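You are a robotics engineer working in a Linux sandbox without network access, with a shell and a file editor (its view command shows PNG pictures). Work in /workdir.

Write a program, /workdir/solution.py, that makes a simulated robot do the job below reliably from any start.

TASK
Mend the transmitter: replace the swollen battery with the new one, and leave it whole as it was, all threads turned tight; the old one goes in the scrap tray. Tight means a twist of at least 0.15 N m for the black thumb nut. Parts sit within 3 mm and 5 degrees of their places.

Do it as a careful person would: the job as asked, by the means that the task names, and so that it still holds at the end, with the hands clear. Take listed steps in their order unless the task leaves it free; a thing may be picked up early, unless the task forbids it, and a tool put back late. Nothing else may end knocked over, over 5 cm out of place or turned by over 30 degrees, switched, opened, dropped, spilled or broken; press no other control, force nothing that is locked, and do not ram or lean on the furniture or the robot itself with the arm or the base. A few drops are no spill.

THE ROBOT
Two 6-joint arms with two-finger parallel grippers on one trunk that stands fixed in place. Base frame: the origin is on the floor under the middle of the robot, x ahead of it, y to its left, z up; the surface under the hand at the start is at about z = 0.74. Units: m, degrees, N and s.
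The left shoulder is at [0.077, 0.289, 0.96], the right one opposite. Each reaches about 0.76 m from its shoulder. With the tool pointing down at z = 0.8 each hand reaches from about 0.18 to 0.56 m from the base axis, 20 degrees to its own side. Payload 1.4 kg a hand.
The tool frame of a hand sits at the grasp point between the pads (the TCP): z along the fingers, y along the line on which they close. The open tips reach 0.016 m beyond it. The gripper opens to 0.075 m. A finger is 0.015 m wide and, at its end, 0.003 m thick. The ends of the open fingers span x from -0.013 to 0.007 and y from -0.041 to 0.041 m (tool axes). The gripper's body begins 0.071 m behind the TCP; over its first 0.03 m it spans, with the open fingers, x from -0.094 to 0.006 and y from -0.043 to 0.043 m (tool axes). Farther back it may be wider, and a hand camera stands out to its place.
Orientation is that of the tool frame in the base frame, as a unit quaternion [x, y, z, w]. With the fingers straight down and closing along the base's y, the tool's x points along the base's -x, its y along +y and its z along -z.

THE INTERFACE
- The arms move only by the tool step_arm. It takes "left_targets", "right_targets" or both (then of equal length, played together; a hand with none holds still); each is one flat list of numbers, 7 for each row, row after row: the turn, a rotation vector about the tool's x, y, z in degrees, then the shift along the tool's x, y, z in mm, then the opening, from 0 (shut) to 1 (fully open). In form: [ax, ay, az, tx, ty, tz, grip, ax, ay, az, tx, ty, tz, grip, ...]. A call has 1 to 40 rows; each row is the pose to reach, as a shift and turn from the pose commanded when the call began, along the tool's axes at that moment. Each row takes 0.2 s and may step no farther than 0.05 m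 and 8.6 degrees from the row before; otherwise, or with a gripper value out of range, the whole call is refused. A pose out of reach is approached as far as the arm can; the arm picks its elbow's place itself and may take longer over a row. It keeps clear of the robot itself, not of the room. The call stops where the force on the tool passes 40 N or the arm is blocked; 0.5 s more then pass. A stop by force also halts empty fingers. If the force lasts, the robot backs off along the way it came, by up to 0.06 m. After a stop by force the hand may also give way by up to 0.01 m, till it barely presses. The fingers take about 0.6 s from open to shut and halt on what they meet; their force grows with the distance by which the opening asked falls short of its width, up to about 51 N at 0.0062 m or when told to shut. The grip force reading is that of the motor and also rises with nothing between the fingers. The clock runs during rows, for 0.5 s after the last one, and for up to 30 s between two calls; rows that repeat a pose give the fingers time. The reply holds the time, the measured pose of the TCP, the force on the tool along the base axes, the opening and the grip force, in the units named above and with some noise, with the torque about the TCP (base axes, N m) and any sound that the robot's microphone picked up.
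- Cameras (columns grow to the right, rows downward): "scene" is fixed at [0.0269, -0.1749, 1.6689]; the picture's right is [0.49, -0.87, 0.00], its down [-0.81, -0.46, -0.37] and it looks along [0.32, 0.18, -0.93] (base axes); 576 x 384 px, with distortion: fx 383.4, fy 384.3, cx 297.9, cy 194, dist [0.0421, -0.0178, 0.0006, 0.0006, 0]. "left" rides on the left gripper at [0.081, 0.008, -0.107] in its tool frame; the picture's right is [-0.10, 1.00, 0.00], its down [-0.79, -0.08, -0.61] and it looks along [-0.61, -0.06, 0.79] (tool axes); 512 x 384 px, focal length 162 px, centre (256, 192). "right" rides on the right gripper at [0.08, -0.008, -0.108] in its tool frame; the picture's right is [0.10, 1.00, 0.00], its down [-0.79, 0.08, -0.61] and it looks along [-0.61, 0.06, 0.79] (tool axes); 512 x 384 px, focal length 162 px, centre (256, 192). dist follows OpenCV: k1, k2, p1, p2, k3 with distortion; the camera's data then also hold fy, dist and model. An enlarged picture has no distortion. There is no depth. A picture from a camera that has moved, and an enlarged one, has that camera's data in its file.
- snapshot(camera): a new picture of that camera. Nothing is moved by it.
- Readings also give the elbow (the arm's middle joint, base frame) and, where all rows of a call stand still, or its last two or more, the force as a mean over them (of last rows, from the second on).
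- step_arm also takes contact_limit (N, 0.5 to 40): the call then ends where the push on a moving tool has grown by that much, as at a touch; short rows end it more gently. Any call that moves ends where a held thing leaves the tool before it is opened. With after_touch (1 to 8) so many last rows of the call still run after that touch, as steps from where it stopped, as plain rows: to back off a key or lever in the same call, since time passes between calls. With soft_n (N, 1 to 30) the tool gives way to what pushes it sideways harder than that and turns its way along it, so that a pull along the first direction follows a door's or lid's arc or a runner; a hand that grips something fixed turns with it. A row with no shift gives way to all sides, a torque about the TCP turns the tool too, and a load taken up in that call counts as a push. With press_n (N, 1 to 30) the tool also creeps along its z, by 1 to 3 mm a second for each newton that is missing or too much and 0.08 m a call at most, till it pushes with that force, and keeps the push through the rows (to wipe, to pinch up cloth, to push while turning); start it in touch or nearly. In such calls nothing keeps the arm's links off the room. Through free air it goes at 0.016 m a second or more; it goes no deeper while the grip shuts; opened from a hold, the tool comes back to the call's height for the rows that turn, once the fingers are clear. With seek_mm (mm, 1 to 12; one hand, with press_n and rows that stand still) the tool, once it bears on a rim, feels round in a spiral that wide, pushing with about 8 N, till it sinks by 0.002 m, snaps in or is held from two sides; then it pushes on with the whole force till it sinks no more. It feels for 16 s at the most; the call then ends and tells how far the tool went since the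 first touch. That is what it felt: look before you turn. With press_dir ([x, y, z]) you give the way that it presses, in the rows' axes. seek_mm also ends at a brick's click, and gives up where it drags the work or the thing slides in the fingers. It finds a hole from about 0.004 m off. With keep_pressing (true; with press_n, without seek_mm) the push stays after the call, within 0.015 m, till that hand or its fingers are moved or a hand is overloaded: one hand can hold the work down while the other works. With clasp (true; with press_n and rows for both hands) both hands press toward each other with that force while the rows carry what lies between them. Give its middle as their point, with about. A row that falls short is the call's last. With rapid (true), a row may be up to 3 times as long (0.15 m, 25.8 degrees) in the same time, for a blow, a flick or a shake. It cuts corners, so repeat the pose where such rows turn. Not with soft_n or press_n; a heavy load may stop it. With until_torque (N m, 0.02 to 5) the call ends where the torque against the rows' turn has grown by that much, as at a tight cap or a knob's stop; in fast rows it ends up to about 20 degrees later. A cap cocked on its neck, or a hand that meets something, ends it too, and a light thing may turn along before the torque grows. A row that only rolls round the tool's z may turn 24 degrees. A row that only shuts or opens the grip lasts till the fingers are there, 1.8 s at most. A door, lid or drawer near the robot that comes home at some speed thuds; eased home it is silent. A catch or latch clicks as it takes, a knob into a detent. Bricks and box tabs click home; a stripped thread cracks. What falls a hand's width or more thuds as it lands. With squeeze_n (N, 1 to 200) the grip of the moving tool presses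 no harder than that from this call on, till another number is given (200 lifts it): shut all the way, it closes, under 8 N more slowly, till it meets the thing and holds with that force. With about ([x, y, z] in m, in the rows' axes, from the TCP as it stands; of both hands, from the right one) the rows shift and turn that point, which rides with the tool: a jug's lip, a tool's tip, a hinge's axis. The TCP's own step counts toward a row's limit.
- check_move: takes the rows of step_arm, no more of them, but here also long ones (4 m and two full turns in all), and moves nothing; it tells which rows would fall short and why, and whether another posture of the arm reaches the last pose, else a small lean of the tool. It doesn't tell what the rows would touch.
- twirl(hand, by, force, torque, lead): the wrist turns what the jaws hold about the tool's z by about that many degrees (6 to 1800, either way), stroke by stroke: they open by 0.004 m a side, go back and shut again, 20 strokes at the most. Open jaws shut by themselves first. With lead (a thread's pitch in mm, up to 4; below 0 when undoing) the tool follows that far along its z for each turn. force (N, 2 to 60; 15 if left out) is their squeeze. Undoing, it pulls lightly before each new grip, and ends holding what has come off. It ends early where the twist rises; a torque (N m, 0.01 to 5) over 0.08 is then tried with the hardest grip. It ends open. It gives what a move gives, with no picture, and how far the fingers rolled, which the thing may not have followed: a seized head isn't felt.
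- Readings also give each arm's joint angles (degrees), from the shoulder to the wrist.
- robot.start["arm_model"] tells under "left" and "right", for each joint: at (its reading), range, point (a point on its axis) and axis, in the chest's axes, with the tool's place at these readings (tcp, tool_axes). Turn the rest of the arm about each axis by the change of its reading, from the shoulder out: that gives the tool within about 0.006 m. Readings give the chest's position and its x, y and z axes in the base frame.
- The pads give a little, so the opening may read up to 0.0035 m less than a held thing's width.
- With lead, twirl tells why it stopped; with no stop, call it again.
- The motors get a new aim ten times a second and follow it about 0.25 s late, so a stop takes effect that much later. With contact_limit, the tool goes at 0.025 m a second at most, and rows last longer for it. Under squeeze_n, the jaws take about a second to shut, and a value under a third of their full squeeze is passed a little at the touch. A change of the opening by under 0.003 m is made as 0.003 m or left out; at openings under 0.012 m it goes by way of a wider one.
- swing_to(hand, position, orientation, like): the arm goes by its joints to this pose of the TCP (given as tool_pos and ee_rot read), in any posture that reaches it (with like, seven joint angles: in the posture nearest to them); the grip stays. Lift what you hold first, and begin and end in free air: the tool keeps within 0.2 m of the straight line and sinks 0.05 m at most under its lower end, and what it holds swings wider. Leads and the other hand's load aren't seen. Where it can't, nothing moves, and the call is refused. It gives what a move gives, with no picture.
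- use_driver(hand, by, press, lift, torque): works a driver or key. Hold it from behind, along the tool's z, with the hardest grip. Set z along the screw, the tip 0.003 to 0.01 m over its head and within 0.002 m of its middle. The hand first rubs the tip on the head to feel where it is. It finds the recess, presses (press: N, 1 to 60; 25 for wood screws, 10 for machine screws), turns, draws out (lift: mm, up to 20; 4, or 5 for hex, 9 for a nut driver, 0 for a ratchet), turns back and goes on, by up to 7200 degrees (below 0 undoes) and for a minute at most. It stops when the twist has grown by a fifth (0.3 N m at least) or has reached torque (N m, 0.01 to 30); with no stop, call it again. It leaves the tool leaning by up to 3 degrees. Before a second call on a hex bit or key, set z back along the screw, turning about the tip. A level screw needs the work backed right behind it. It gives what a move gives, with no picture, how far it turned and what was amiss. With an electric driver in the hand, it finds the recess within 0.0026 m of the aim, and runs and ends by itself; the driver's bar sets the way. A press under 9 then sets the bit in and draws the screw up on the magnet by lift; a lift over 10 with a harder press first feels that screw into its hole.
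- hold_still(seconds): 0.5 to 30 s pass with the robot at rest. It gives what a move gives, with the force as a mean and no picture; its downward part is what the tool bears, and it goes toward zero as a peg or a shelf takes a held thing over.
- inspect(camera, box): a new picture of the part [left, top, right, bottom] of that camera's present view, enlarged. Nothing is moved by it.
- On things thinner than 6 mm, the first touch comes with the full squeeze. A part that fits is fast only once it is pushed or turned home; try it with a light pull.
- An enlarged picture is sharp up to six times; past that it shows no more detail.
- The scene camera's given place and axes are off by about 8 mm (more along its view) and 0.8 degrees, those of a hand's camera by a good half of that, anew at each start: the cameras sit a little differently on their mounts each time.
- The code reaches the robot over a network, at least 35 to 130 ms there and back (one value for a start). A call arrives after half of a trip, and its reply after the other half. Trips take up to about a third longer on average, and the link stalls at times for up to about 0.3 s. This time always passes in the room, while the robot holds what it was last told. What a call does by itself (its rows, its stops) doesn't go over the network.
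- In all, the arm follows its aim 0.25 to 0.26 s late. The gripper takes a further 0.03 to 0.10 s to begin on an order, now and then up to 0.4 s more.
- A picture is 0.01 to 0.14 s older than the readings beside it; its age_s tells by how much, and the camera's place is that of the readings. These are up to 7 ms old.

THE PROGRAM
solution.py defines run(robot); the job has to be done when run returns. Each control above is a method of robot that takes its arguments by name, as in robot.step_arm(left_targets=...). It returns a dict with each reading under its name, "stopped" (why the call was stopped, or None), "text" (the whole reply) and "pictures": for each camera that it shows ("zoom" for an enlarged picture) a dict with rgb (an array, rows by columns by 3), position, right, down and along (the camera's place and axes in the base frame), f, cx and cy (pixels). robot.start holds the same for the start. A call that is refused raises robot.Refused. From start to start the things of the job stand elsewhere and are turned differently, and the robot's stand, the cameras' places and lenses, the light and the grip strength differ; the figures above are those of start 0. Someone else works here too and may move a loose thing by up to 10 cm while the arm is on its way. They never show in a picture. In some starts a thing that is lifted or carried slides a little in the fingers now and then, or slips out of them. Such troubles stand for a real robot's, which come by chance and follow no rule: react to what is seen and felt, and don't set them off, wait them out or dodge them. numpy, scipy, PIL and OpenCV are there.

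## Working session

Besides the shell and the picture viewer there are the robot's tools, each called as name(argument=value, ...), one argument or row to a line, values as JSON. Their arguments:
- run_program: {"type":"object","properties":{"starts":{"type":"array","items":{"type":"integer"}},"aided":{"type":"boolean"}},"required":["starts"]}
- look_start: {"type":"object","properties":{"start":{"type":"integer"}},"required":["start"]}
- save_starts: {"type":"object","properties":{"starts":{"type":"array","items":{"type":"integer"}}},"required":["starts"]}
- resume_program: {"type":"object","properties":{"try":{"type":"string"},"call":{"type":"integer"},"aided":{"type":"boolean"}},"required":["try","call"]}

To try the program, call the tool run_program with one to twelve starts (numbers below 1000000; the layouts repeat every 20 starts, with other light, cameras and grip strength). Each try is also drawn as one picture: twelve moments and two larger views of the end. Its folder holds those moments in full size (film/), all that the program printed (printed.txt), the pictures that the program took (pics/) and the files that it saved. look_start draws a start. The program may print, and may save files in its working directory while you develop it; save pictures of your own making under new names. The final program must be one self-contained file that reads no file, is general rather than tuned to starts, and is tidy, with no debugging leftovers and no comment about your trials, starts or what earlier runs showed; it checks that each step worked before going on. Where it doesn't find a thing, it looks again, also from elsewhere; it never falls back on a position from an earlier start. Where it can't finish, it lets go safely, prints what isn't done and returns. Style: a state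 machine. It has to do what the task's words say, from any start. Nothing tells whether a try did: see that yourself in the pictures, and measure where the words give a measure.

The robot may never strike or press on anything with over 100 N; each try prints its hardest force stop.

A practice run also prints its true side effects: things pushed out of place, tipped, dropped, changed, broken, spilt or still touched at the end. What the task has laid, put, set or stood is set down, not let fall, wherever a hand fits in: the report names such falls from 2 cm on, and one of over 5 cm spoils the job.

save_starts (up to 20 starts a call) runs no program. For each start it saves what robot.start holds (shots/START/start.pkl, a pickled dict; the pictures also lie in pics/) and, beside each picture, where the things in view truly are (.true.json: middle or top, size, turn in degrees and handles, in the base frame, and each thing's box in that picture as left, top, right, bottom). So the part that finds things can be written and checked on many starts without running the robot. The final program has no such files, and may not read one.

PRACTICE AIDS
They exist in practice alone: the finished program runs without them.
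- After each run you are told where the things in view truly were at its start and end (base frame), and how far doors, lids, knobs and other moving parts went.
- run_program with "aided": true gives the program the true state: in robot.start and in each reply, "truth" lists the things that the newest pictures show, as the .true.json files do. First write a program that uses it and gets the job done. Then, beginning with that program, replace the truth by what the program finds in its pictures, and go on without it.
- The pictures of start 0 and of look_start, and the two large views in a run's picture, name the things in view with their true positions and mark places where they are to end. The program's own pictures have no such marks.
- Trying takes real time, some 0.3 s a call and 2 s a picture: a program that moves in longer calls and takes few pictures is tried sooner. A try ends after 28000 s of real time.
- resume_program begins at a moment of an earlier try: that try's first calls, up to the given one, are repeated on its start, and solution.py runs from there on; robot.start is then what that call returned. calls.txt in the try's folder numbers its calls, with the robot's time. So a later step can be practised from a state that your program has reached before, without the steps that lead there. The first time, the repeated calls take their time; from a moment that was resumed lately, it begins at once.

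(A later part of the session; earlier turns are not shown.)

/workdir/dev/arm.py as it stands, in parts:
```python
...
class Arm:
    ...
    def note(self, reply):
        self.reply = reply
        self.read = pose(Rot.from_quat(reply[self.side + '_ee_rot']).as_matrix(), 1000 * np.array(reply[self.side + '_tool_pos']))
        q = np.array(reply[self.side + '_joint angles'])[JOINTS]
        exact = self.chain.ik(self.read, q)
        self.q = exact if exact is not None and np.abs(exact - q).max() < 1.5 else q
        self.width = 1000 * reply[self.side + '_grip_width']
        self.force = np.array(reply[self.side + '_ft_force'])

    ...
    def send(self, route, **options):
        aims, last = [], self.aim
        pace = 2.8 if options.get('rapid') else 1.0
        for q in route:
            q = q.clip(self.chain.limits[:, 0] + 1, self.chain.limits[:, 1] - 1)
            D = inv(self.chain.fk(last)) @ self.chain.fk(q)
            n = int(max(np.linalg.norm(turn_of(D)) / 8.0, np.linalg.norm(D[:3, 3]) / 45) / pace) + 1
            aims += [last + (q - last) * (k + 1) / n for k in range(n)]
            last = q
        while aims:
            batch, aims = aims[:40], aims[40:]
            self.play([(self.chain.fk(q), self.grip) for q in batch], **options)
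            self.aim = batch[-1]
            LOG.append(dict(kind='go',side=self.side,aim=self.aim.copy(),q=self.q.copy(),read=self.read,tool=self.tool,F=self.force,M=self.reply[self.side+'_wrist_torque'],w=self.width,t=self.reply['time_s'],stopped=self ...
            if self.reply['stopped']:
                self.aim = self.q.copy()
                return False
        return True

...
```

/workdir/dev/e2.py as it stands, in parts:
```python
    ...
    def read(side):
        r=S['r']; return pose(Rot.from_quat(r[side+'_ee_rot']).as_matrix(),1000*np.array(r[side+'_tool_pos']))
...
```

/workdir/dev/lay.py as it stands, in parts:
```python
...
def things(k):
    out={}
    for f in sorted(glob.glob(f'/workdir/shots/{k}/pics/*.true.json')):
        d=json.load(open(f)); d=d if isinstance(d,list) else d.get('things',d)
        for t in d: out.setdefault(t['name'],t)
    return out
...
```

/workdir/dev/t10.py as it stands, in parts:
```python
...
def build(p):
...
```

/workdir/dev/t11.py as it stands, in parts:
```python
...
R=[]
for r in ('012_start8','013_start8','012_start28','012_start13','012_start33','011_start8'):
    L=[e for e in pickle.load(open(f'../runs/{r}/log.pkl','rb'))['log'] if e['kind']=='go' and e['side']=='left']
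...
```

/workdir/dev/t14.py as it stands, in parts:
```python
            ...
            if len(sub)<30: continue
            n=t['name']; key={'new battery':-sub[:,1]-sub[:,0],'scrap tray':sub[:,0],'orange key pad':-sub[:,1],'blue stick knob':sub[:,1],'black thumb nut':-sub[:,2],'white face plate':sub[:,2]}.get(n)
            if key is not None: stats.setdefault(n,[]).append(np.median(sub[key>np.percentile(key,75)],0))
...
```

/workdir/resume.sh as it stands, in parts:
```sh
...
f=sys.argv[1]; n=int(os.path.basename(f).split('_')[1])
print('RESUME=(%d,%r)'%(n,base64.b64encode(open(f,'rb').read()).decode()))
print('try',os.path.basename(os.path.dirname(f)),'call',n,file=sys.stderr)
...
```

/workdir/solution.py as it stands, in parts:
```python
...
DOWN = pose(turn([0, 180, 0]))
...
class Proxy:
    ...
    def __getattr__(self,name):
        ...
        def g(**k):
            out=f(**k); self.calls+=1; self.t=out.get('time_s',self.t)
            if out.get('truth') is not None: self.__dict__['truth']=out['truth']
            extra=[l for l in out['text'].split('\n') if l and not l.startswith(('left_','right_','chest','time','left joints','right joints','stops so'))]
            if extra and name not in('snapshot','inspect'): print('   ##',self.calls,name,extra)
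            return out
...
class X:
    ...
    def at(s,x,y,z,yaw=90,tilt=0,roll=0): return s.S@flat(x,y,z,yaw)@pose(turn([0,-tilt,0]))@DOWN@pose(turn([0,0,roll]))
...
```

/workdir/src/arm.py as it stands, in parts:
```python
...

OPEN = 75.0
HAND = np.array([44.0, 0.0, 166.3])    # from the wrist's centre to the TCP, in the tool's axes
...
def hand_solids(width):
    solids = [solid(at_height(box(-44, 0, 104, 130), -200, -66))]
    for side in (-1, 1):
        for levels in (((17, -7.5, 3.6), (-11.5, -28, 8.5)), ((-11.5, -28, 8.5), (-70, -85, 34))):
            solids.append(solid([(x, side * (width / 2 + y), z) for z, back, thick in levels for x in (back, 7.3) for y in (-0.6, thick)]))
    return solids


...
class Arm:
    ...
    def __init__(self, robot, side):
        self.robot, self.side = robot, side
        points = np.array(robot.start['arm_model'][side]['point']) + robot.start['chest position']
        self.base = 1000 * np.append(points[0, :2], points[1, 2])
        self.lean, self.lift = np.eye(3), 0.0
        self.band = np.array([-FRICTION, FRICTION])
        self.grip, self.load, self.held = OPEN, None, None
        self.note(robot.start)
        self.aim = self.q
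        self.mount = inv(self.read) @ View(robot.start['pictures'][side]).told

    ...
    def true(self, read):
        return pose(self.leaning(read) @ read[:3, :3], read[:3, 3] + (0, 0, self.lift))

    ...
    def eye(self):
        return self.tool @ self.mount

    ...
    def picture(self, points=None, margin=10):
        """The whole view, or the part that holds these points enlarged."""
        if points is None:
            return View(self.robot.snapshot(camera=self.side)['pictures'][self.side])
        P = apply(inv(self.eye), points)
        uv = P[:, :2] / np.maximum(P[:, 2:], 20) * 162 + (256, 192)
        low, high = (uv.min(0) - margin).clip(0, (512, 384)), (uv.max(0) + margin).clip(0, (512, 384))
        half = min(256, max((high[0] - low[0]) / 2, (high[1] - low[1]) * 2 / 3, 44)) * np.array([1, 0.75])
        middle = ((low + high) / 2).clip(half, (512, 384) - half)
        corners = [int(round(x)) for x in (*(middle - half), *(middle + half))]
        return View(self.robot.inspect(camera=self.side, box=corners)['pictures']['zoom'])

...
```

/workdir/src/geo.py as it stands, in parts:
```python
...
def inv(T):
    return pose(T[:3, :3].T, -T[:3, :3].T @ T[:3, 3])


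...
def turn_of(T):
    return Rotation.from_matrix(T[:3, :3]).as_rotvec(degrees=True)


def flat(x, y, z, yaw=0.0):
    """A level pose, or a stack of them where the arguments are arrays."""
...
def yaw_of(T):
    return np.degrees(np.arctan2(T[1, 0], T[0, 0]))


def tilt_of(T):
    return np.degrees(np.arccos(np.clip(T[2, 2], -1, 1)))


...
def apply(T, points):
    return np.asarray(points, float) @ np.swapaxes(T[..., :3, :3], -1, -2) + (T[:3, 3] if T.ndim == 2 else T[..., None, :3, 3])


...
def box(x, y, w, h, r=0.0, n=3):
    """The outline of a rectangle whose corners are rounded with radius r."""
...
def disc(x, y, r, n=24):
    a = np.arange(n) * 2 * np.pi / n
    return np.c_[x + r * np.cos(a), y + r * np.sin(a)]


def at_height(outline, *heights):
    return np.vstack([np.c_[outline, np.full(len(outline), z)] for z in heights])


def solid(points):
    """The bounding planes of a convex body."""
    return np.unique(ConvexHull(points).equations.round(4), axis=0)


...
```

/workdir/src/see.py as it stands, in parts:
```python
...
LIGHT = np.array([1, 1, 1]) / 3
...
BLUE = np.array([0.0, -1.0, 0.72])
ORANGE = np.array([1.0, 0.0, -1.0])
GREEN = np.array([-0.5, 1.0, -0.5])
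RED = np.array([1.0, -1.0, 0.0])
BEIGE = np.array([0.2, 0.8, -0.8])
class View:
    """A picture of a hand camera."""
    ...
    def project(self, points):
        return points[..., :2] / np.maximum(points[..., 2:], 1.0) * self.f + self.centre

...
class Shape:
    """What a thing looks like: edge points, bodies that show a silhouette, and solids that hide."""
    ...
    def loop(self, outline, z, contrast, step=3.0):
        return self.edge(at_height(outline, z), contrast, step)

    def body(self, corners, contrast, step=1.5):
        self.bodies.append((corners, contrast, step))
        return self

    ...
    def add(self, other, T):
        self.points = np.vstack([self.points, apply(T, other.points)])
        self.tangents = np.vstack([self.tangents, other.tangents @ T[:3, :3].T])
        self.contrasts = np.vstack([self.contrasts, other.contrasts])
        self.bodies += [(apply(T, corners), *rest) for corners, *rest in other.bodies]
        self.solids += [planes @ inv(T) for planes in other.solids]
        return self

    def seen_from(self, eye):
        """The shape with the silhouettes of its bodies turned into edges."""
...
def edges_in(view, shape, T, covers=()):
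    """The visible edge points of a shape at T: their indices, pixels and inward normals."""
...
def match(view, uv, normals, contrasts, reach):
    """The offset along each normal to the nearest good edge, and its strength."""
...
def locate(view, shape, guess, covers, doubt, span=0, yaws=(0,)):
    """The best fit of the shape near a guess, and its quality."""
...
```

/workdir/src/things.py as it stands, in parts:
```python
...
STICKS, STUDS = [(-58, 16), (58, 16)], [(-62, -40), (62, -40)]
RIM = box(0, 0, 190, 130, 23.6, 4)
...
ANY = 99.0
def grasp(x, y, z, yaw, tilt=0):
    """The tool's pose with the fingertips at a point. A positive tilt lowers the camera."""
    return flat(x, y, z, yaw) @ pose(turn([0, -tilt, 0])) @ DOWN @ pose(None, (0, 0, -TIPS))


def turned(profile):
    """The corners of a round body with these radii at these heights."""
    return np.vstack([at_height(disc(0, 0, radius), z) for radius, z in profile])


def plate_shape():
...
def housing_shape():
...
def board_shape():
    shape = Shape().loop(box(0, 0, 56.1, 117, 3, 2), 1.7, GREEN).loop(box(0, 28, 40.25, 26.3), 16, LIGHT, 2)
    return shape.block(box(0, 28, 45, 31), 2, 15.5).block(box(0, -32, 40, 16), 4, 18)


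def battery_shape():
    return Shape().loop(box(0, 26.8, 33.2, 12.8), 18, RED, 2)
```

View /workdir/m.png

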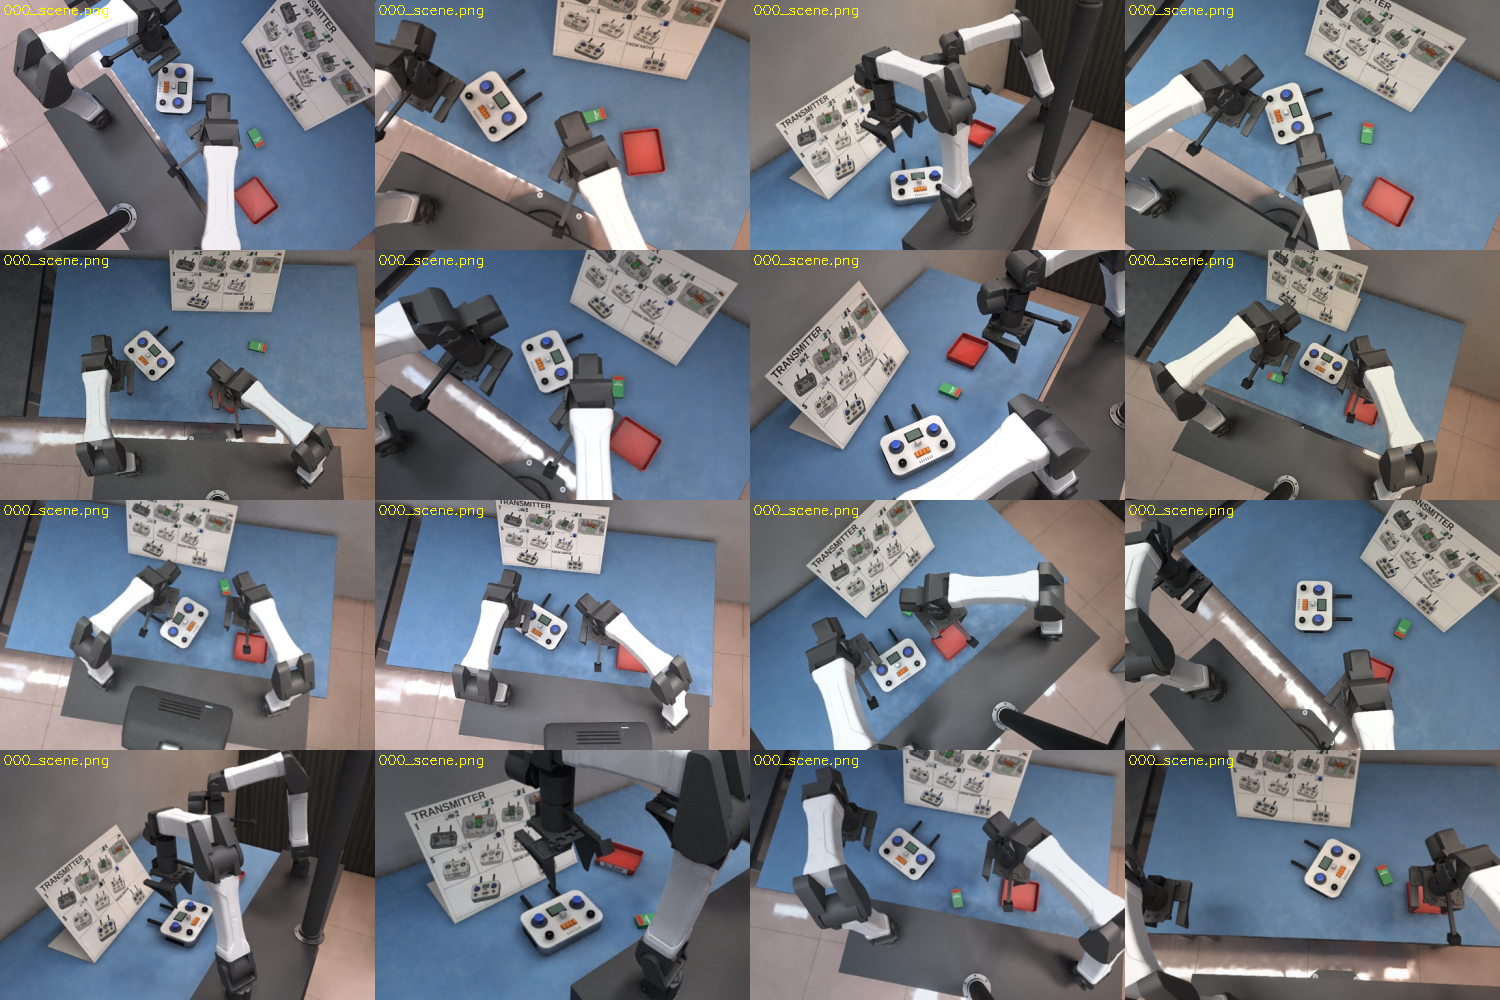

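```bash
cd /workdir && cat >> src/things.py <<'E'


class Thing:
    """Something that is looked at. Its place is 'loose', 'seat', 'tray' or 'hand'."""

    middle = (0, 0)                   # of its outline
    doubt = (ANY, ANY, 8, 5, 5, ANY)  # of its pose before a look
    yaws = range(0, 360, 6)           # that look different
    wide = True                       # enough to show how the camera leans
    pose, place, spot = None, 'loose', None

    def corners(self, margin=0):
        return at_height(box(*self.middle, self.size[0] + 2 * margin, self.size[1] + 2 * margin), 0, self.size[2])

    def distance(self, T, points):
        """How far the points are from the outline of the thing at T."""
        beyond = np.abs(apply(inv(T), points)[..., :2] - self.middle) - np.array(self.size[:2]) / 2
        return np.linalg.norm(beyond.clip(0), axis=-1)


class Tray(Thing):
    name, size, floor = 'scrap tray', (130, 110, 28), 4
    colour, patch = 'red', (14000, 14)    # area and height of what shows that colour
    shape = Shape().body(at_height(box(0, 0, 130, 110, 8), 0, 28), RED, 4)
    yaws = range(0, 180, 6)


class Part(Thing):
    """Something that is handled. It has a seat in the transmitter and engages `entry` above it."""

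    place, fast, squeeze = 'seat', True, 30

    def __init__(self, name, x=0, y=0):
        self.name, self.seat = name, flat(x, y, self.level)
        self.cover = [solid(self.corners())]


class Round(Part):
    doubt, yaws, wide = (ANY, ANY, 3, 1, 1, 0.1), (0,), False
    grasps = [(grasp(0, 0, 0, yaw), 0) for yaw in range(0, 360, 30)]    # each with its cost
    opening = 38

    def __init__(self, *arguments):
        super().__init__(*arguments)
        self.cover = [solid(corners) for corners, _, _ in self.shape.bodies]


class Knob(Round):
    size, level, entry, width_in_hand = (25, 25, 18), 41, 9, 23.5
    colour, patch = 'blue', (700, 12)
    shape = Shape().body(turned([(11.2, 0), (12.5, 13), (12.5, 16), (9.5, 18)]), BLUE)


class Nut(Round):
    size, level, entry, width_in_hand = (23, 23, 14), 39, 13, 21.2
    colour, patch = 'black', (550, 9)
    shape = Shape().body(turned([(11.2, 0), (11.2, 14)]), -LIGHT)
    thread = 4.8


class Plate(Part):
    size, level, entry, width_in_hand, opening, squeeze = (190, 130, 23), 34, 18, 15.3, 30, 200
    colour, patch = 'white', (18000, 5)
    shape = plate_shape()
    grasps = [(grasp(0, -2.5, 9.5, 90, 20), 0)]

    def __init__(self, name):
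        super().__init__(name)
        self.cover = [solid(at_height(RIM, 0, 5))]


class Board(Part):
    size, level, entry, width_in_hand, opening = (56, 117, 18), 26, 8, 45.3, 58
    colour, patch = 'green', (3500, 2)
    shape = board_shape()
    grasps = [(grasp(0, 28, 4 + tilt / 8, 90, tilt), tilt / 4) for tilt in (0, 8, 16)]


class Pad(Part):
    size, level, entry, width_in_hand, opening, squeeze = (46, 24, 17), 27.7, 5, 40, 56, 10
    colour, patch = 'orange', (1200, 10)
    shape = Shape().body(np.vstack([at_height(box(0, 0, 46.3, 24.25), 0, 3.5), at_height(box(0, 0, 41, 17), 16.3)]), ORANGE, 2)
    doubt, yaws, wide = (ANY, ANY, 2, 2, 2, ANY), range(0, 180, 6), False
    grasps = [(grasp(0, 0, 6, yaw, tilt), tilt / 4) for yaw in (90, 270) for tilt in (0, 15)]


class Battery(Part):
    size, level, entry, width_in_hand, opening = (36, 70, 18), 5, 8, 36, 54
    grasps = [(grasp(0, 0, 5 + abs(tilt) / 10, yaw, tilt), abs(tilt) / 4) for yaw in (90, 270) for tilt in (-12, 0, 12, 24)]
    far_grasps = [(grasp(0, -way * y, 7, 90 * way, tilt), tilt / 3) for way in (1, -1) for y, tilt in ((8, 28), (14, 33), (20, 37), (22, 42))]


class NewBattery(Battery):
    colour, patch, place = 'green', (2400, 14), 'loose'
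    shape = battery_shape().body(at_height(box(0, 0, 36, 70), 0, 18), GREEN, 2)


class OldBattery(Battery):
    colour, patch = 'red', (420, 18)
    shape = battery_shape().loop(box(0, 0, 36, 70), 18, BEIGE, 2)


class Transmitter(Thing):
    name, size, middle = 'transmitter', (194, 205, 59), (0, 37.5)
    colour, patch = 'orange', (800, 42)
    housing = housing_shape()
    width_in_hand, opening, squeeze, cover = 14.8, 30, 200, []
    grasps = [(grasp(0, -2.5, 43.5, yaw, tilt), tilt / 4) for yaw in range(0, 360, 90) for tilt in (0, 10, 20, 30)]

    def __init__(self):
        self.knobs = [Knob('stick knob', *xy) for xy in STICKS]
        self.nuts = [Nut('thumb nut', *xy) for xy in STUDS]
        self.plate, self.board, self.pad = Plate('face plate'), Board('screen board'), Pad('key pad', 0, -32)
        self.old, self.new = OldBattery('swollen battery'), NewBattery('new battery')
        self.parts = self.knobs + self.nuts + [self.plate, self.pad, self.board, self.old, self.new]

    @property
    def shape(self):
        if self.plate.place != 'seat':
            shape = Shape().add(self.housing, np.eye(4))
            return shape.add(self.board.shape, self.board.seat) if self.board.place == 'seat' else shape
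        shape = Shape().add(self.plate.shape, self.plate.seat)
        shape.solids += [part.cover[0] @ inv(part.seat) for part in self.knobs + self.nuts if part.place == 'seat']
        return shape
E
sed -i 's/^OPEN = 75.0/OPEN, TIPS = 75.0, 16.0/' src/arm.py
cat > src/dbg.py <<'E'
import io, base64, traceback, pickle, time
np.set_printoptions(precision=1, suppress=True, linewidth=220)
RESUME = None
class Dev:
    robot = None; n = 0; truth = []; logs = []
def fmt(x):
    if isinstance(x, np.ndarray) and x.shape == (4, 4): return f'[{x[0,3]:.1f} {x[1,3]:.1f} {x[2,3]:.1f} y{yaw_of(x):.1f} t{min(tilt_of(x),180-tilt_of(x)):.1f}]'
    if isinstance(x, (float, np.floating)): return f'{x:.2f}'
    return str(x)
def trace(*a):
    print(f'{Dev.robot.calls if Dev.robot else 0:4d}', *[fmt(x) for x in a])
def trace_move(a):
    r = a.reply
    print(f'{Dev.robot.calls:4d}     . {a.side[0]} t{r["time_s"]:.0f}', fmt(a.tool), 'F', np.array(r[a.side + '_ft_force']), 'Mz', r[a.side + '_wrist_torque'][2], f'w{a.width:.1f}', 'lead', np.array2string(a.aim - a.q, precision=2))
def overlay(view, shape, T, covers, text=''):
    k = 1 if view.size[0] > 600 else 1.5
    im = cv2.resize(view.rgb, None, fx=k, fy=k, interpolation=cv2.INTER_CUBIC)[..., ::-1].copy()
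    seen = shape.seen_from(inv(T)[:3, 3])
    i, uv, n = edges_in(view, seen, T, covers)
    if len(i):
        off, st = match(view, uv, n, seen.contrasts[i], 3)
        for p, o, s in zip(uv, off, st):
            cv2.circle(im, tuple(np.round(((p + 0.5) * k - 0.5) * 8).astype(int)), 9, (0, 255, 0) if abs(o) < 1.3 and s > 3 else (0, 0, 255), -1, cv2.LINE_AA, 3)
    cv2.putText(im, text, (5, im.shape[0] - 8), 0, 0.7, (0, 255, 255), 2)
    return im
def trace_fit(arm, name, view, shape, guess, T, covers, quality):
    d = inv(guess) @ T
    trace('   fit', name, f'q={quality:.2f}', 'd', d[:3, 3], turn_of(d), 'at', arm.eye @ T, 'lean', turn_of(arm.lean), f'lift {arm.lift:.1f}')
    tag = f'fit_{Dev.robot.calls:04d}_{name.replace(" ", "")}'
    cv2.imwrite(tag + '.jpg', overlay(view, shape, T, covers, f'{name} {quality:.2f}'))
    Dev.logs.append(dict(call=Dev.robot.calls, name=name, rgb=cv2.imencode('.png', view.rgb)[1], f=view.f, centre=view.centre, guess=guess, T=T, covers=covers, quality=quality, tool=arm.tool, mount=arm.mount))
def trace_truth(*names):
    H = [t for t in Dev.truth if t['name'] == 'transmitter housing']
    S = flat(*(1000 * np.array(H[0]['centre'][:2])), 740, H[0]['yaw']) @ flat(0, -37.5, 0) if H else None
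    for t in Dev.truth:
        if 'centre' in t and any(n in t['name'] for n in names):
            c = 1000 * np.array(t['centre'])
            print('        truth', t['name'], c, 'yaw', t['yaw'], 'tilt', t['tilt'], *(('rel', apply(inv(S), c)) if H else ()))
class Proxy:
    def __init__(self, r): self.r = r; self.start = r.start; self.Refused = r.Refused; self.calls = 0; self.t = 0
    def __getattr__(self, name):
        f = getattr(self.r, name)
        def g(**k):
            self.calls += 1; out = f(**k); self.t = out.get('time_s', self.t)
            if out.get('truth'): Dev.truth = out['truth']
            extra = [l for l in out['text'].split('\n') if l and not l.startswith(('left_', 'right_', 'chest', 'time', 'left joints', 'right joints', 'stops so'))]
            if extra and name not in ('snapshot', 'inspect'): print(f'{self.calls:4d}  ##', name, extra)
            return out
        return g
def trace_state(job, state):
    robot = Dev.robot
    print(f'{robot.calls:4d} == {state.__name__} t={robot.t:.0f} cpu={time.process_time():.0f}', getattr(job.part, 'name', ''), job.to)
    class P(pickle.Pickler):
        def persistent_id(self, o):
            if o is robot: return 'robot'
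            if isinstance(o, type) and globals().get(o.__name__) is o: return o.__name__
    for a in job.arms: a.reply = {k: v for k, v in a.reply.items() if k not in ('pictures', 'truth')}
    with open(f'ck_{robot.calls:04d}_{state.__name__}.pkl', 'wb') as f: P(f).dump((job, state.__name__))
    if STOP and STOP(job, state.__name__): raise SystemExit
STOP = None
def run(robot):
    Dev.robot = p = Proxy(robot); Dev.truth = robot.start.get('truth') or []
    try:
        if RESUME:
            class U(pickle.Unpickler):
                def persistent_load(self, k): return p if k == 'robot' else globals()[k]
            p.calls = RESUME[0]
            job, name = U(io.BytesIO(zlib.decompress(base64.b64decode(RESUME[1])))).load()
            job.run(getattr(job, START or name))
        else:
            job = Job(p); job.run(job.prepare)
    except SystemExit: print('STOPPED')
    except Exception: print(traceback.format_exc())
    finally:
        pickle.dump(Dev.logs, open('log.pkl', 'wb'))
        print(' ' * 1500)
import zlib
START = None
E
cat > build.sh <<'E'
#!/bin/bash
# build.sh [final | ck_file] [extra.py]: src/*.py -> solution.py (with dev hooks unless final)
cd /workdir
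cat src/geo.py src/see.py src/arm.py src/things.py src/job.py | grep -v -E '^from (geo|see|arm|things|job) import' > /tmp/all.py
if [ "$1" == final ]; then
  grep -v -E '^\s*trace(_[a-z]+)?\(' /tmp/all.py | python3 -c "import re,sys; sys.stdout.write(re.sub(r'\n{4,}','\n\n\n',sys.stdin.read()))" > solution.py
else
  cat /tmp/all.py src/dbg.py > solution.py
  for f in "$@"; do
    case $f in
      *.pkl) python3 - "$f" >> solution.py <<'P'
import sys,base64,os,zlib
f=sys.argv[1]; n=int(os.path.basename(f).split('_')[1])
print('RESUME=(%d,%r)'%(n,base64.b64encode(zlib.compress(open(f,'rb').read())).decode()))
print('try',os.path.basename(os.path.dirname(f)),'call',n,file=sys.stderr)
P
      ;;
      *) cat $f >> solution.py;;
    esac
  done
fi
python3 -c "import ast;ast.parse(open('/workdir/solution.py').read())"
E
mkdir -p t && cat > t/base.py <<'E'
import sys; sys.path.insert(0,'/workdir/src')
import builtins
src=''.join(l for f in ('geo','see','arm','things','job','dbg') if __import__('os').path.exists(f'/workdir/src/{f}.py') for l in open(f'/workdir/src/{f}.py') if not l.startswith(('from geo ','from see ','from arm ','from things ')))
exec(compile(src,'all','exec'))
def sheet(ims,cols,w,path='/workdir/m.png'):
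    ims=[cv2.resize(i,(w,w*3//4),interpolation=cv2.INTER_AREA) for i in ims]
    while len(ims)%cols: ims.append(ims[0]*0)
    cv2.imwrite(path,np.vstack([np.hstack(ims[i:i+cols]) for i in range(0,len(ims),cols)]))
def logged(e):
    v=View.__new__(View); v.rgb=cv2.imdecode(e['rgb'],1); v.f=e['f']; v.centre=e['centre']; v.size=np.array(v.rgb.shape[1::-1]); v.blurs={}
    return v
E
cat > t/t1.py <<'E'
from base import *
for r in ('012_start8','012_start28'):
    L=[e for e in pickle.load(open(f'/workdir/runs/{r}/log.pkl','rb'))['log'] if e['kind']=='pic']
    for i,l in enumerate(L): print(i,l['tool'][:3,3].round(),round(l['w'],1),round(l['pic']['f']),l['pic']['rgb'].shape[1],end=' | ')
    print()
    break
E
cd t && python3 t1.py
```

```text
0 [317. 236. 962.] 75.0 408 512 | 1 [433. 177. 871.] 38.0 420 512 | 2 [417. 230. 841.] 38.0 383 512 | 3 [419. 234. 798.] 38.0 306 512 | 4 [419. 234. 817.] 23.5 583 512 | 5 [327. 370. 778.] 38.5 851 512 | 6 [438. 118. 841.] 38.5 355 512 | 7 [432. 115. 798.] 38.5 275 512 | 8 [428. 116. 814.] 23.5 583 512 | 9 [375. 369. 779.] 37.5 862 512 | 10 [362. 224. 841.] 37.5 457 512 | 11 [368. 227. 800.] 37.5 383 512 | 12 [368. 233. 797.] 37.5 290 512 | 13 [367. 234. 799.] 36.4 288 512 | 14 [363. 234. 802.] 35.7 292 512 | 15 [358. 232. 826.] 21.9 460 512 | 16 [328. 424. 782.] 38.0 845 512 | 17 [383. 114. 841.] 38.0 422 512 | 18 [378. 109. 800.] 38.0 349 512 | 19 [377. 107. 797.] 34.9 162 512 | 20 [377. 112. 799.] 36.0 163 512 | 21 [374. 114. 801.] 36.0 166 512 | 22 [364. 115. 824.] 20.8 460 512 | 23 [378. 424. 782.] 37.8 851 512 | 24 [394. 182. 851.] 37.8 410 512 | 25 [351. 235. 803.] 37.8 583 512 | 26 [405. 238. 816.] 37.8 583 512 | 27 [395. 178. 801.] 29.7 318 512 | 28 [395. 178. 800.] 15.3 265 512 | 29 [395. 179. 807.] 15.3 264 512 | 30 [394.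 179. 817.] 15.3 265 512 | 31 [394. 178. 847.] 15.3 266 512 | 32 [418. 181. 871.] 74.7 385 512 | 33 [407. 179. 822.] 74.7 311 512 | 34 [397. 179. 830.] 74.7 245 512 | 35 [396. 179. 829.] 74.7 254 512 | 36 [378. 177. 821.] 74.7 295 512 | 
```

```bash
cd /workdir/t && cat > t2.py <<'E'
from base import *
ims=[]
for r in ('012_start8','012_start28'):
    L=[e for e in pickle.load(open(f'/workdir/runs/{r}/log.pkl','rb'))['log'] if e['kind']=='pic']
    for i,cls,z in ((4,Knob,14),(8,Knob,14),(5,Knob,41),(9,Knob,41),(15,Nut,19),(22,Nut,19),(16,Nut,43),(23,Nut,43)):
        e=L[i]; v=View(e['pic']); cov=[(hand_solids(e['w']),inv(e['mount']))]
        g=inv(e['mount'])@pose(None,(0,0,z))@DOWN
        t=time.time(); T,q=locate(v,cls.shape,g,cov,(ANY,ANY,6,3,3,0.1),10); 
        H=e['mount']@T
        print(r,i,cls.__name__,f'{q:.2f}',H[:3,3],turn_of(H@DOWN),'world',(e['tool']@H)[:3,3],f'{time.time()-t:.2f}')
        ims.append(overlay(v,cls.shape,T,cov,f'{i} {q:.2f}'))
sheet(ims,4,375)
E
python3 t2.py
```

```text
012_start8 4 Knob 0.75 [-2.5  0.3 12.5] [-0.1  0.1 -0. ] world [421.8 234.4 804.8] 0.12
012_start8 8 Knob 0.88 [-3.8  0.2 12.6] [-0.   0.2 -0. ] world [432.7 117.4 801.9] 0.04
012_start8 5 Knob 0.90 [-5.7 -0.9 36.8] [ 0.   0.3 -0. ] world [332.3 369.7 741.2] 0.04
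012_start8 9 Knob 0.86 [-8.1  3.5 38.9] [-0.2  0.1 -0. ] world [382.9 372.4 740.4] 0.03
012_start8 15 Nut 0.78 [-10.   -0.1  29.3] [-0.1  0.3  0. ] world [356.6 242.  796.6] 0.10
012_start8 22 Nut 0.74 [-8.  -0.7 28. ] [-0.2 -0.2 -0. ] world [366.2 121.8 795.9] 0.09
012_start8 16 Nut 0.84 [-4.1  2.1 44. ] [-0.5 -0.   0. ] world [332.3 426.1 737.6] 0.04
012_start8 23 Nut 0.83 [-3.6  1.5 44. ] [-0.1 -0.   0. ] world [380.7 425.3 737.6] 0.03
012_start28 4 Knob 0.65 [-2.8  0.1 12.4] [ 0.2  0.1 -0. ] world [423.  233.2 805.2] 0.11
012_start28 8 Knob 0.84 [-3.7  0.1 11.6] [-0.2 -0.2  0. ] world [432.1 116.8 804.4] 0.04
012_start28 5 Knob 0.96 [-4.9  0.6 40.5] [-0.2  0.2 -0. ] world [332.8 370.7 741.9] 0.03
012_start28 9 Knob 0.96 [-4.5  3.7 38.7] [-0.1  0.3 -0. ] world [382.  373.3 741.3] 0.03
012_start28 15 Nut 0.95 [-8.2 -1.4 28. ] [0.1 0.3 0. ] world [357.9 240.9 799.3] 0.03
012_start28 22 Nut 0.82 [-10.4  -1.4  28.9] [-0.2  0.1  0. ] world [362.5 125.1 797.5] 0.03
012_start28 16 Nut 0.97 [-1.9 -0.3 44.2] [0.2 0.1 0. ] world [330.6 424.1 737.9] 0.03
012_start28 23 Nut 0.89 [-5.7  1.8 46.8] [-0.6 -0.2 -0. ] world [382.6 425.9 736.8] 0.03
```

View /workdir/m.png

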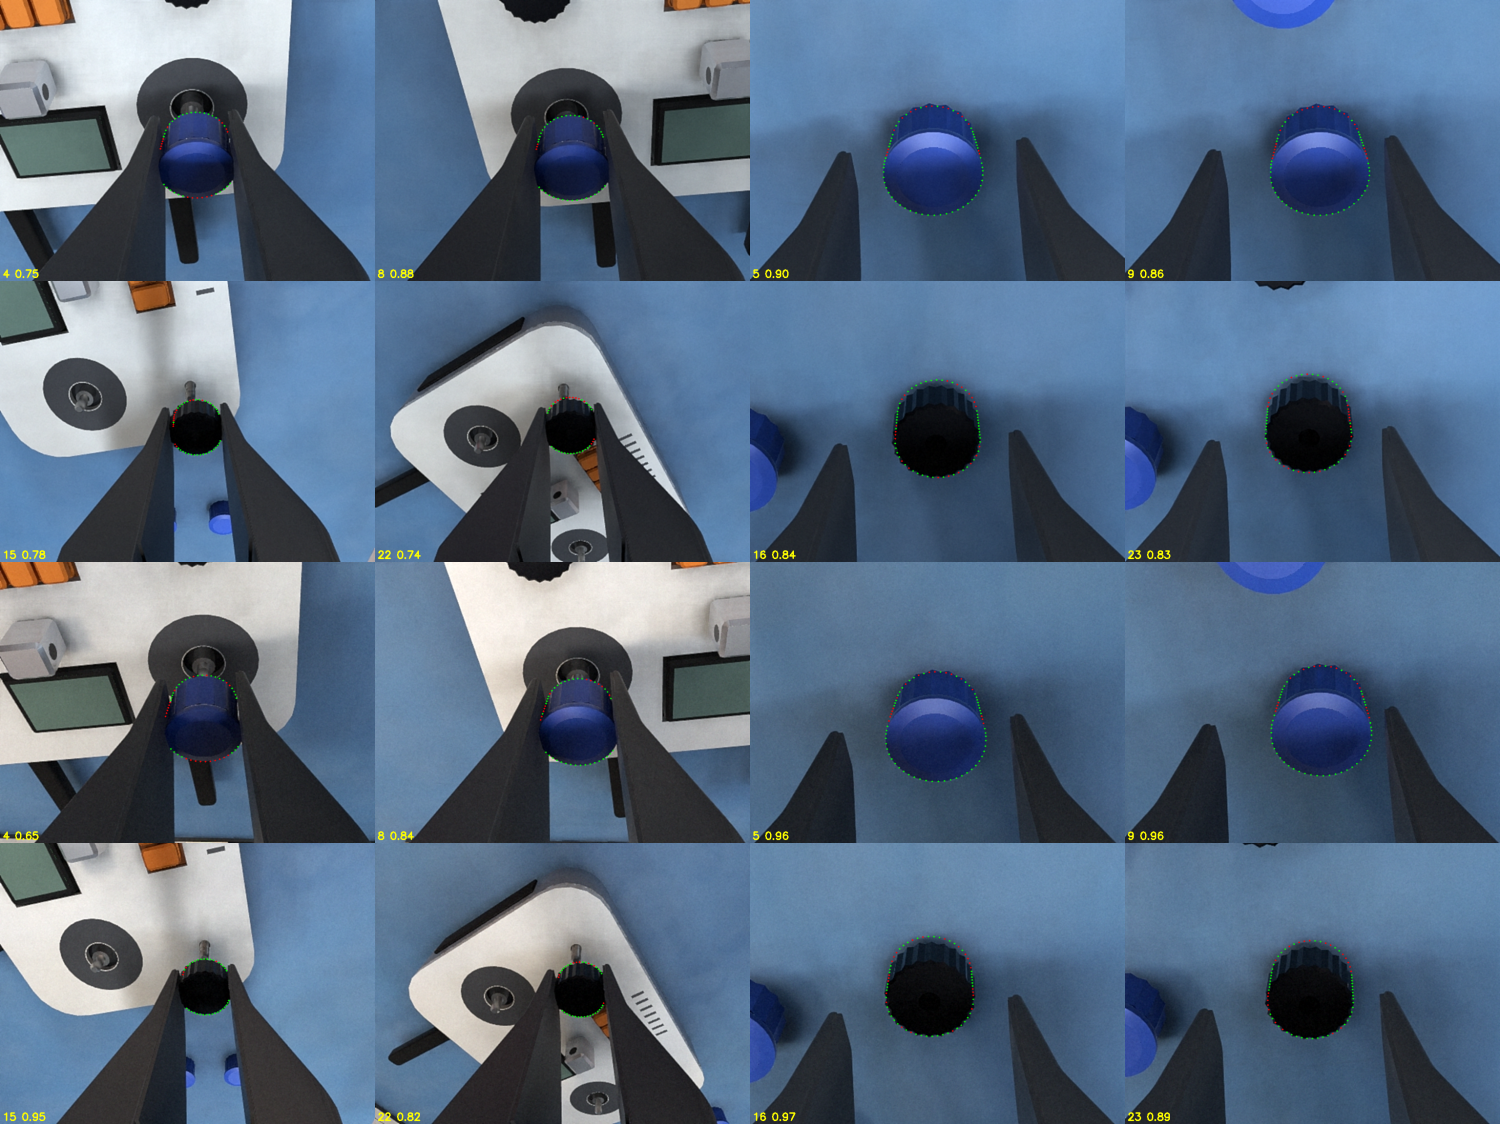

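```bash
cd /workdir/t && cat > t3.py <<'E'
from base import *
from scipy.optimize import least_squares
obs={'nut':[],'knob':[]}; ims=[]
for r in ('012_start8','012_start28','012_start13','012_start33'):
    L=[e for e in pickle.load(open(f'/workdir/runs/{r}/log.pkl','rb'))['log'] if e['kind']=='pic']
    d=[t for t in __import__('json').load(open(f'/workdir/shots/{int(r[9:])%20}/pics/000_scene.true.json')) if t['name']=='white face plate'][0]
    S=flat(d['centre'][0]*1000,d['centre'][1]*1000,740,d['yaw']); tr=Transmitter()
    for i in (1,2,3,6,7,10,11):
        e=L[i]; v=View(e['pic']); cov=[(hand_solids(e['w']),inv(e['mount']))]
        T,q=locate(v,tr.shape,inv(e['tool']@e['mount'])@S,cov,tr.doubt,20,(-5,0,5))
        if q<0.8: print('bad',r,i,q); continue
        for n in tr.nuts: obs['nut'].append((v,T@n.seat,cov))
        for k,n in enumerate(tr.knobs):
            if i<(4,8)[k]: obs['knob'].append((v,T@n.seat,cov))
def solve(kind,make,p,contrast):
    for it in range(4):
        data=[]
        for v,T,cov in obs[kind]:
            s=Shape().body(make(p),contrast,1.0).seen_from(inv(T)[:3,3]); i,uv,n=edges_in(v,s,T,cov)
            if len(i)<5: continue
            off,st=match(v,uv,n,s.contrasts[i],5); ok=st>4
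            data.append((v,T,(uv+off[:,None]*n)[ok],n[ok]))
        def res(p):
            out=[]
            for v,T,uv,n in data:
                P=v.project(apply(T,make(p))); out.append(((uv*n).sum(1)-(n@P.T).min(1))*T[2,3]/v.f)
            return np.concatenate(out)
        o=least_squares(res,p,loss='cauchy',f_scale=0.25); p=o.x
    print(kind,p.round(2).tolist(),np.median(np.abs(o.fun)).round(3),len(o.fun)); return make(p)
def T48(prof): return np.vstack([at_height(disc(0,0,r,48),z) for r,z in prof])
a=solve('nut',lambda p:T48([(p[0],p[1]),(p[0],p[2])]),[11,1,14],-LIGHT)
b=solve('knob',lambda p:T48([(p[0],p[1]),(p[2],p[3]),(p[2],p[4]),(9.5,18)]),[11.2,0,12.5,13,16],BLUE)
for kind,m,c in (('nut',a,-LIGHT),('knob',b,BLUE)):
    for v,T,cov in obs[kind][:16:2] if kind=='nut' else obs[kind][:8:2]:
        u=v.project(apply(T,[0,0,8])); im=overlay(v,Shape().body(m,c,3),T,cov); x,y=(u*1.5).astype(int)
        ims.append(cv2.getRectSubPix(im,(160,120),(float(x),float(y))))
sheet(ims,4,375)
E
python3 t3.py
```

```text
Traceback (most recent call last):
  File "/workdir/t/t3.py", line 6, in <module>
    d=[t for t in __import__('json').load(open(f'/workdir/shots/{int(r[9:])%20}/pics/000_scene.true.json')) if t['name']=='white face plate'][0]
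                                                                                                               ~^^^^^^^^
TypeError: string indices must be integers, not 'str'
```

View /workdir/m.png

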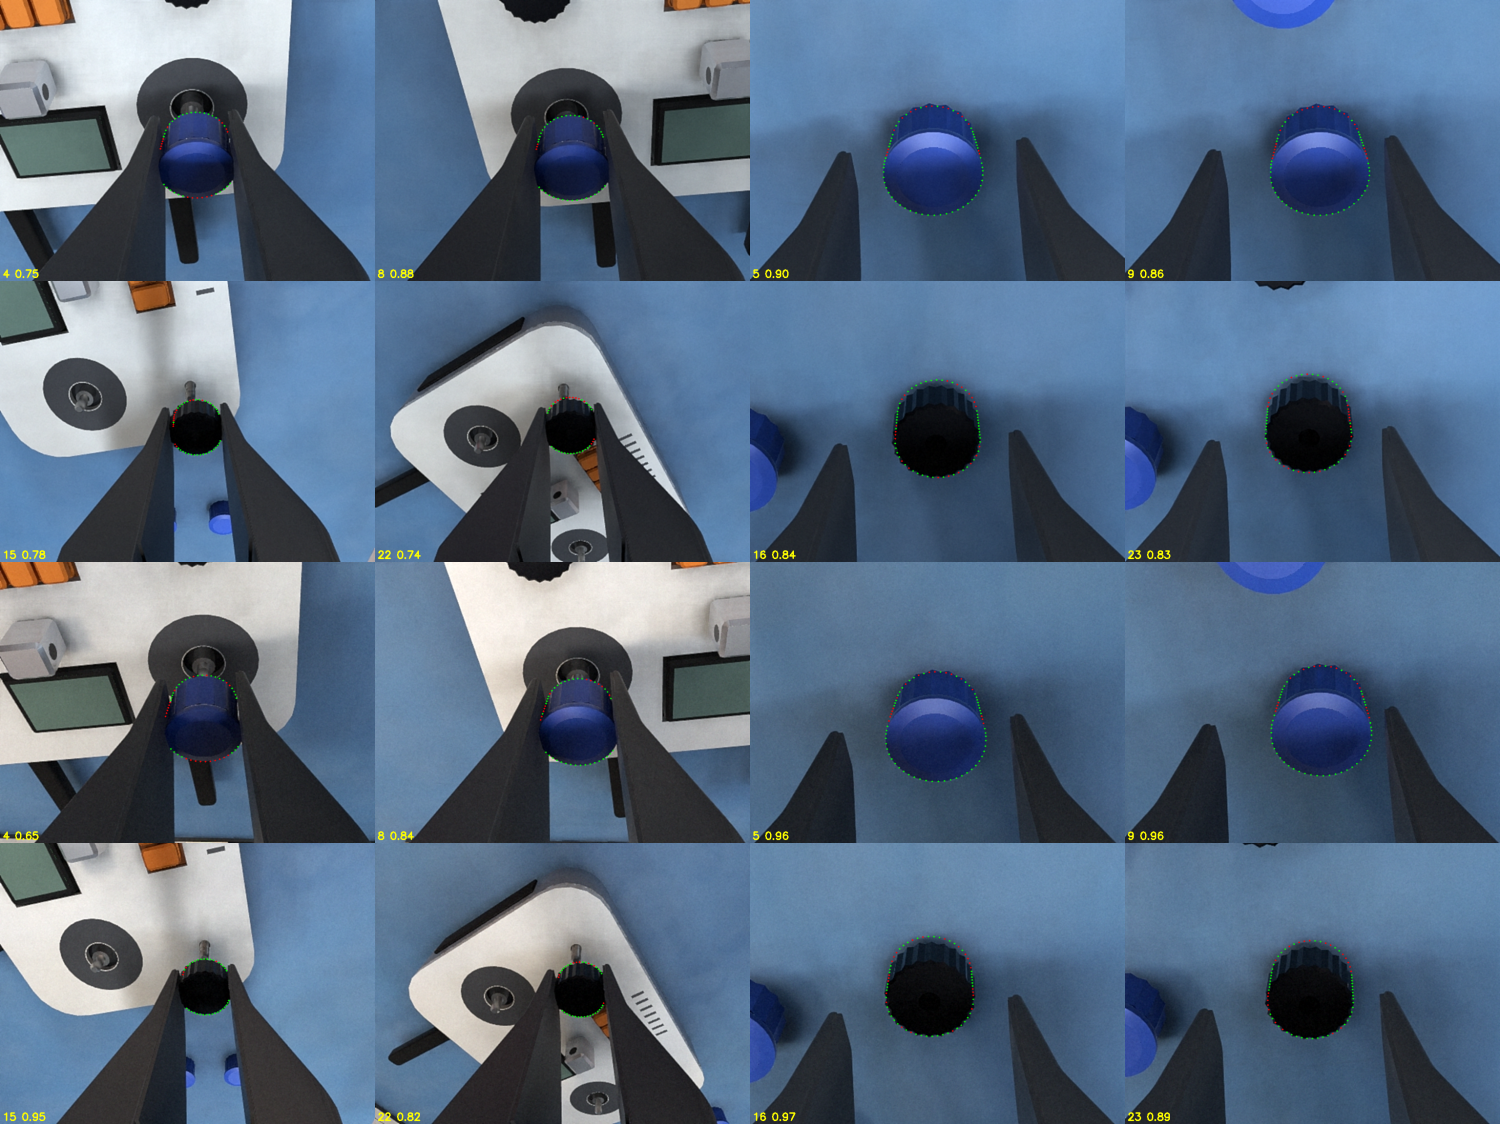

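```bash
cd /workdir/t && cat >> base.py <<'E'
import json,glob
def things(k):
    out={}
    for f in sorted(glob.glob(f'/workdir/shots/{k%20}/pics/*.true.json')):
        d=json.load(open(f)); d=d if isinstance(d,list) else d.get('things',d)
        for t in d: out.setdefault(t['name'],t)
    return out
def true_pose(k,name):
    d=things(k).get(name)
    return d and flat(d['centre'][0]*1000,d['centre'][1]*1000,740,d['yaw'])
E
python3 - <<'E'
s=open('t3.py').read().split('\n')
s[5]="    S=true_pose(int(r[9:]),'white face plate'); tr=Transmitter()"; del s[6]
open('t3.py','w').write('\n'.join(s))
E
python3 t3.py
```

```text
nut [11.07, 0.51, 13.11] 0.222 4143
knob [10.92, -0.75, 12.62, 16.35, 16.35] 0.171 3455
```

View /workdir/m.png

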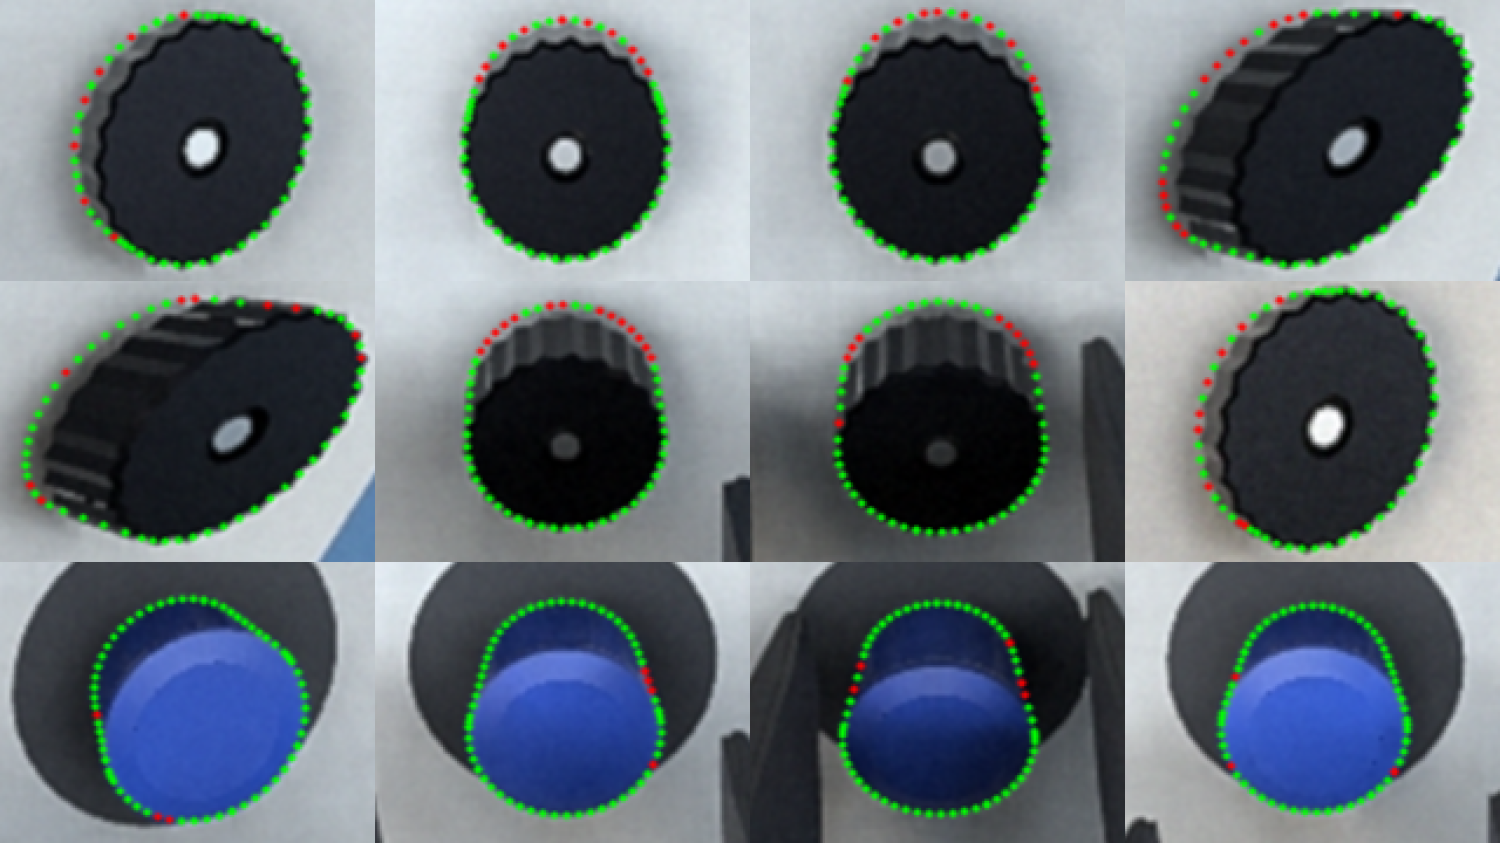

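```bash
cd /workdir/t && sed -i 's/match(v,uv,n,s.contrasts\[i\],5)/match(v,uv,n,s.contrasts[i],2.5)/; s/\[11,1,14\]/[11.1,3.5,13.2]/' t3.py && python3 t3.py && cd .. && python3 - <<'E'
s=open('src/things.py').read()
s=s.replace("turned([(11.2, 0), (12.5, 13), (12.5, 16), (9.5, 18)])","turned([(10.95, -0.3), (12.6, 15), (12.6, 16.3), (9.5, 18)])")
s=s.replace("turned([(11.2, 0), (11.2, 14)])","turned([(11.1, 3), (11.1, 13.2)])")
open('src/things.py','w').write(s)
E
cd t; python3 t2.py
```

```text
nut [11.15, 3.83, 12.99] 0.164 3667
knob [10.92, -0.77, 12.64, 16.3, 16.32] 0.172 3417
012_start8 4 Knob 0.77 [-3.2  0.2 13.6] [ 0.1  0.1 -0. ] world [422.5 234.4 803.7] 0.07
012_start8 8 Knob 0.88 [-4.   0.1 13.3] [ 0.1  0.3 -0. ] world [433.  117.4 801.3] 0.03
012_start8 5 Knob 0.96 [-5.9 -0.8 37.5] [-0.1  0.5  0. ] world [332.5 369.7 740.5] 0.02
012_start8 9 Knob 0.96 [-7.8  3.5 39. ] [-0.3  0.3 -0. ] world [382.6 372.5 740.3] 0.02
012_start8 15 Nut 0.98 [-2.9 -0.  20. ] [ 0.1  0.1 -0. ] world [357.4 235.  806. ] 0.02
012_start8 22 Nut 0.94 [-3.  -0.1 21.1] [-0.  0. -0.] world [364.3 117.2 802.9] 0.02
012_start8 16 Nut 0.94 [-3.5  1.7 42.3] [-0.2 -0.1 -0. ] world [331.7 425.6 739.4] 0.02
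012_start8 23 Nut 0.90 [-2.9  1.6 42.2] [ 0.  0. -0.] world [380.  425.4 739.5] 0.02
012_start28 4 Knob 0.66 [-3.5  0.2 13.5] [-0.2 -0.   0. ] world [423.8 233.4 804.1] 0.07
012_start28 8 Knob 0.84 [-3.6  0.1 11.9] [ 0.  -0.2 -0. ] world [432.1 116.7 804. ] 0.02
012_start28 5 Knob 1.00 [-5.3  0.6 41.5] [-0.3  0.2 -0. ] world [333.2 370.7 740.9] 0.02
012_start28 9 Knob 0.94 [-4.7  3.8 39.4] [-0.3  0.3 -0. ] world [382.1 373.3 740.6] 0.02
012_start28 15 Nut 1.00 [-1.7 -0.5 19.9] [-0.1  0.2 -0. ] world [357.9 234.4 807.5] 0.02
012_start28 22 Nut 1.00 [-4.4 -0.5 21.4] [ 0.   0.3 -0. ] world [360.  119.8 805.1] 0.02
012_start28 16 Nut 1.00 [-0.8 -0.2 42. ] [ 0.3  0.1 -0. ] world [329.5 424.3 740.1] 0.02
012_start28 23 Nut 0.98 [-4.5  1.8 44.4] [-0.5 -0.  -0. ] world [381.4 425.9 739.2] 0.02
```

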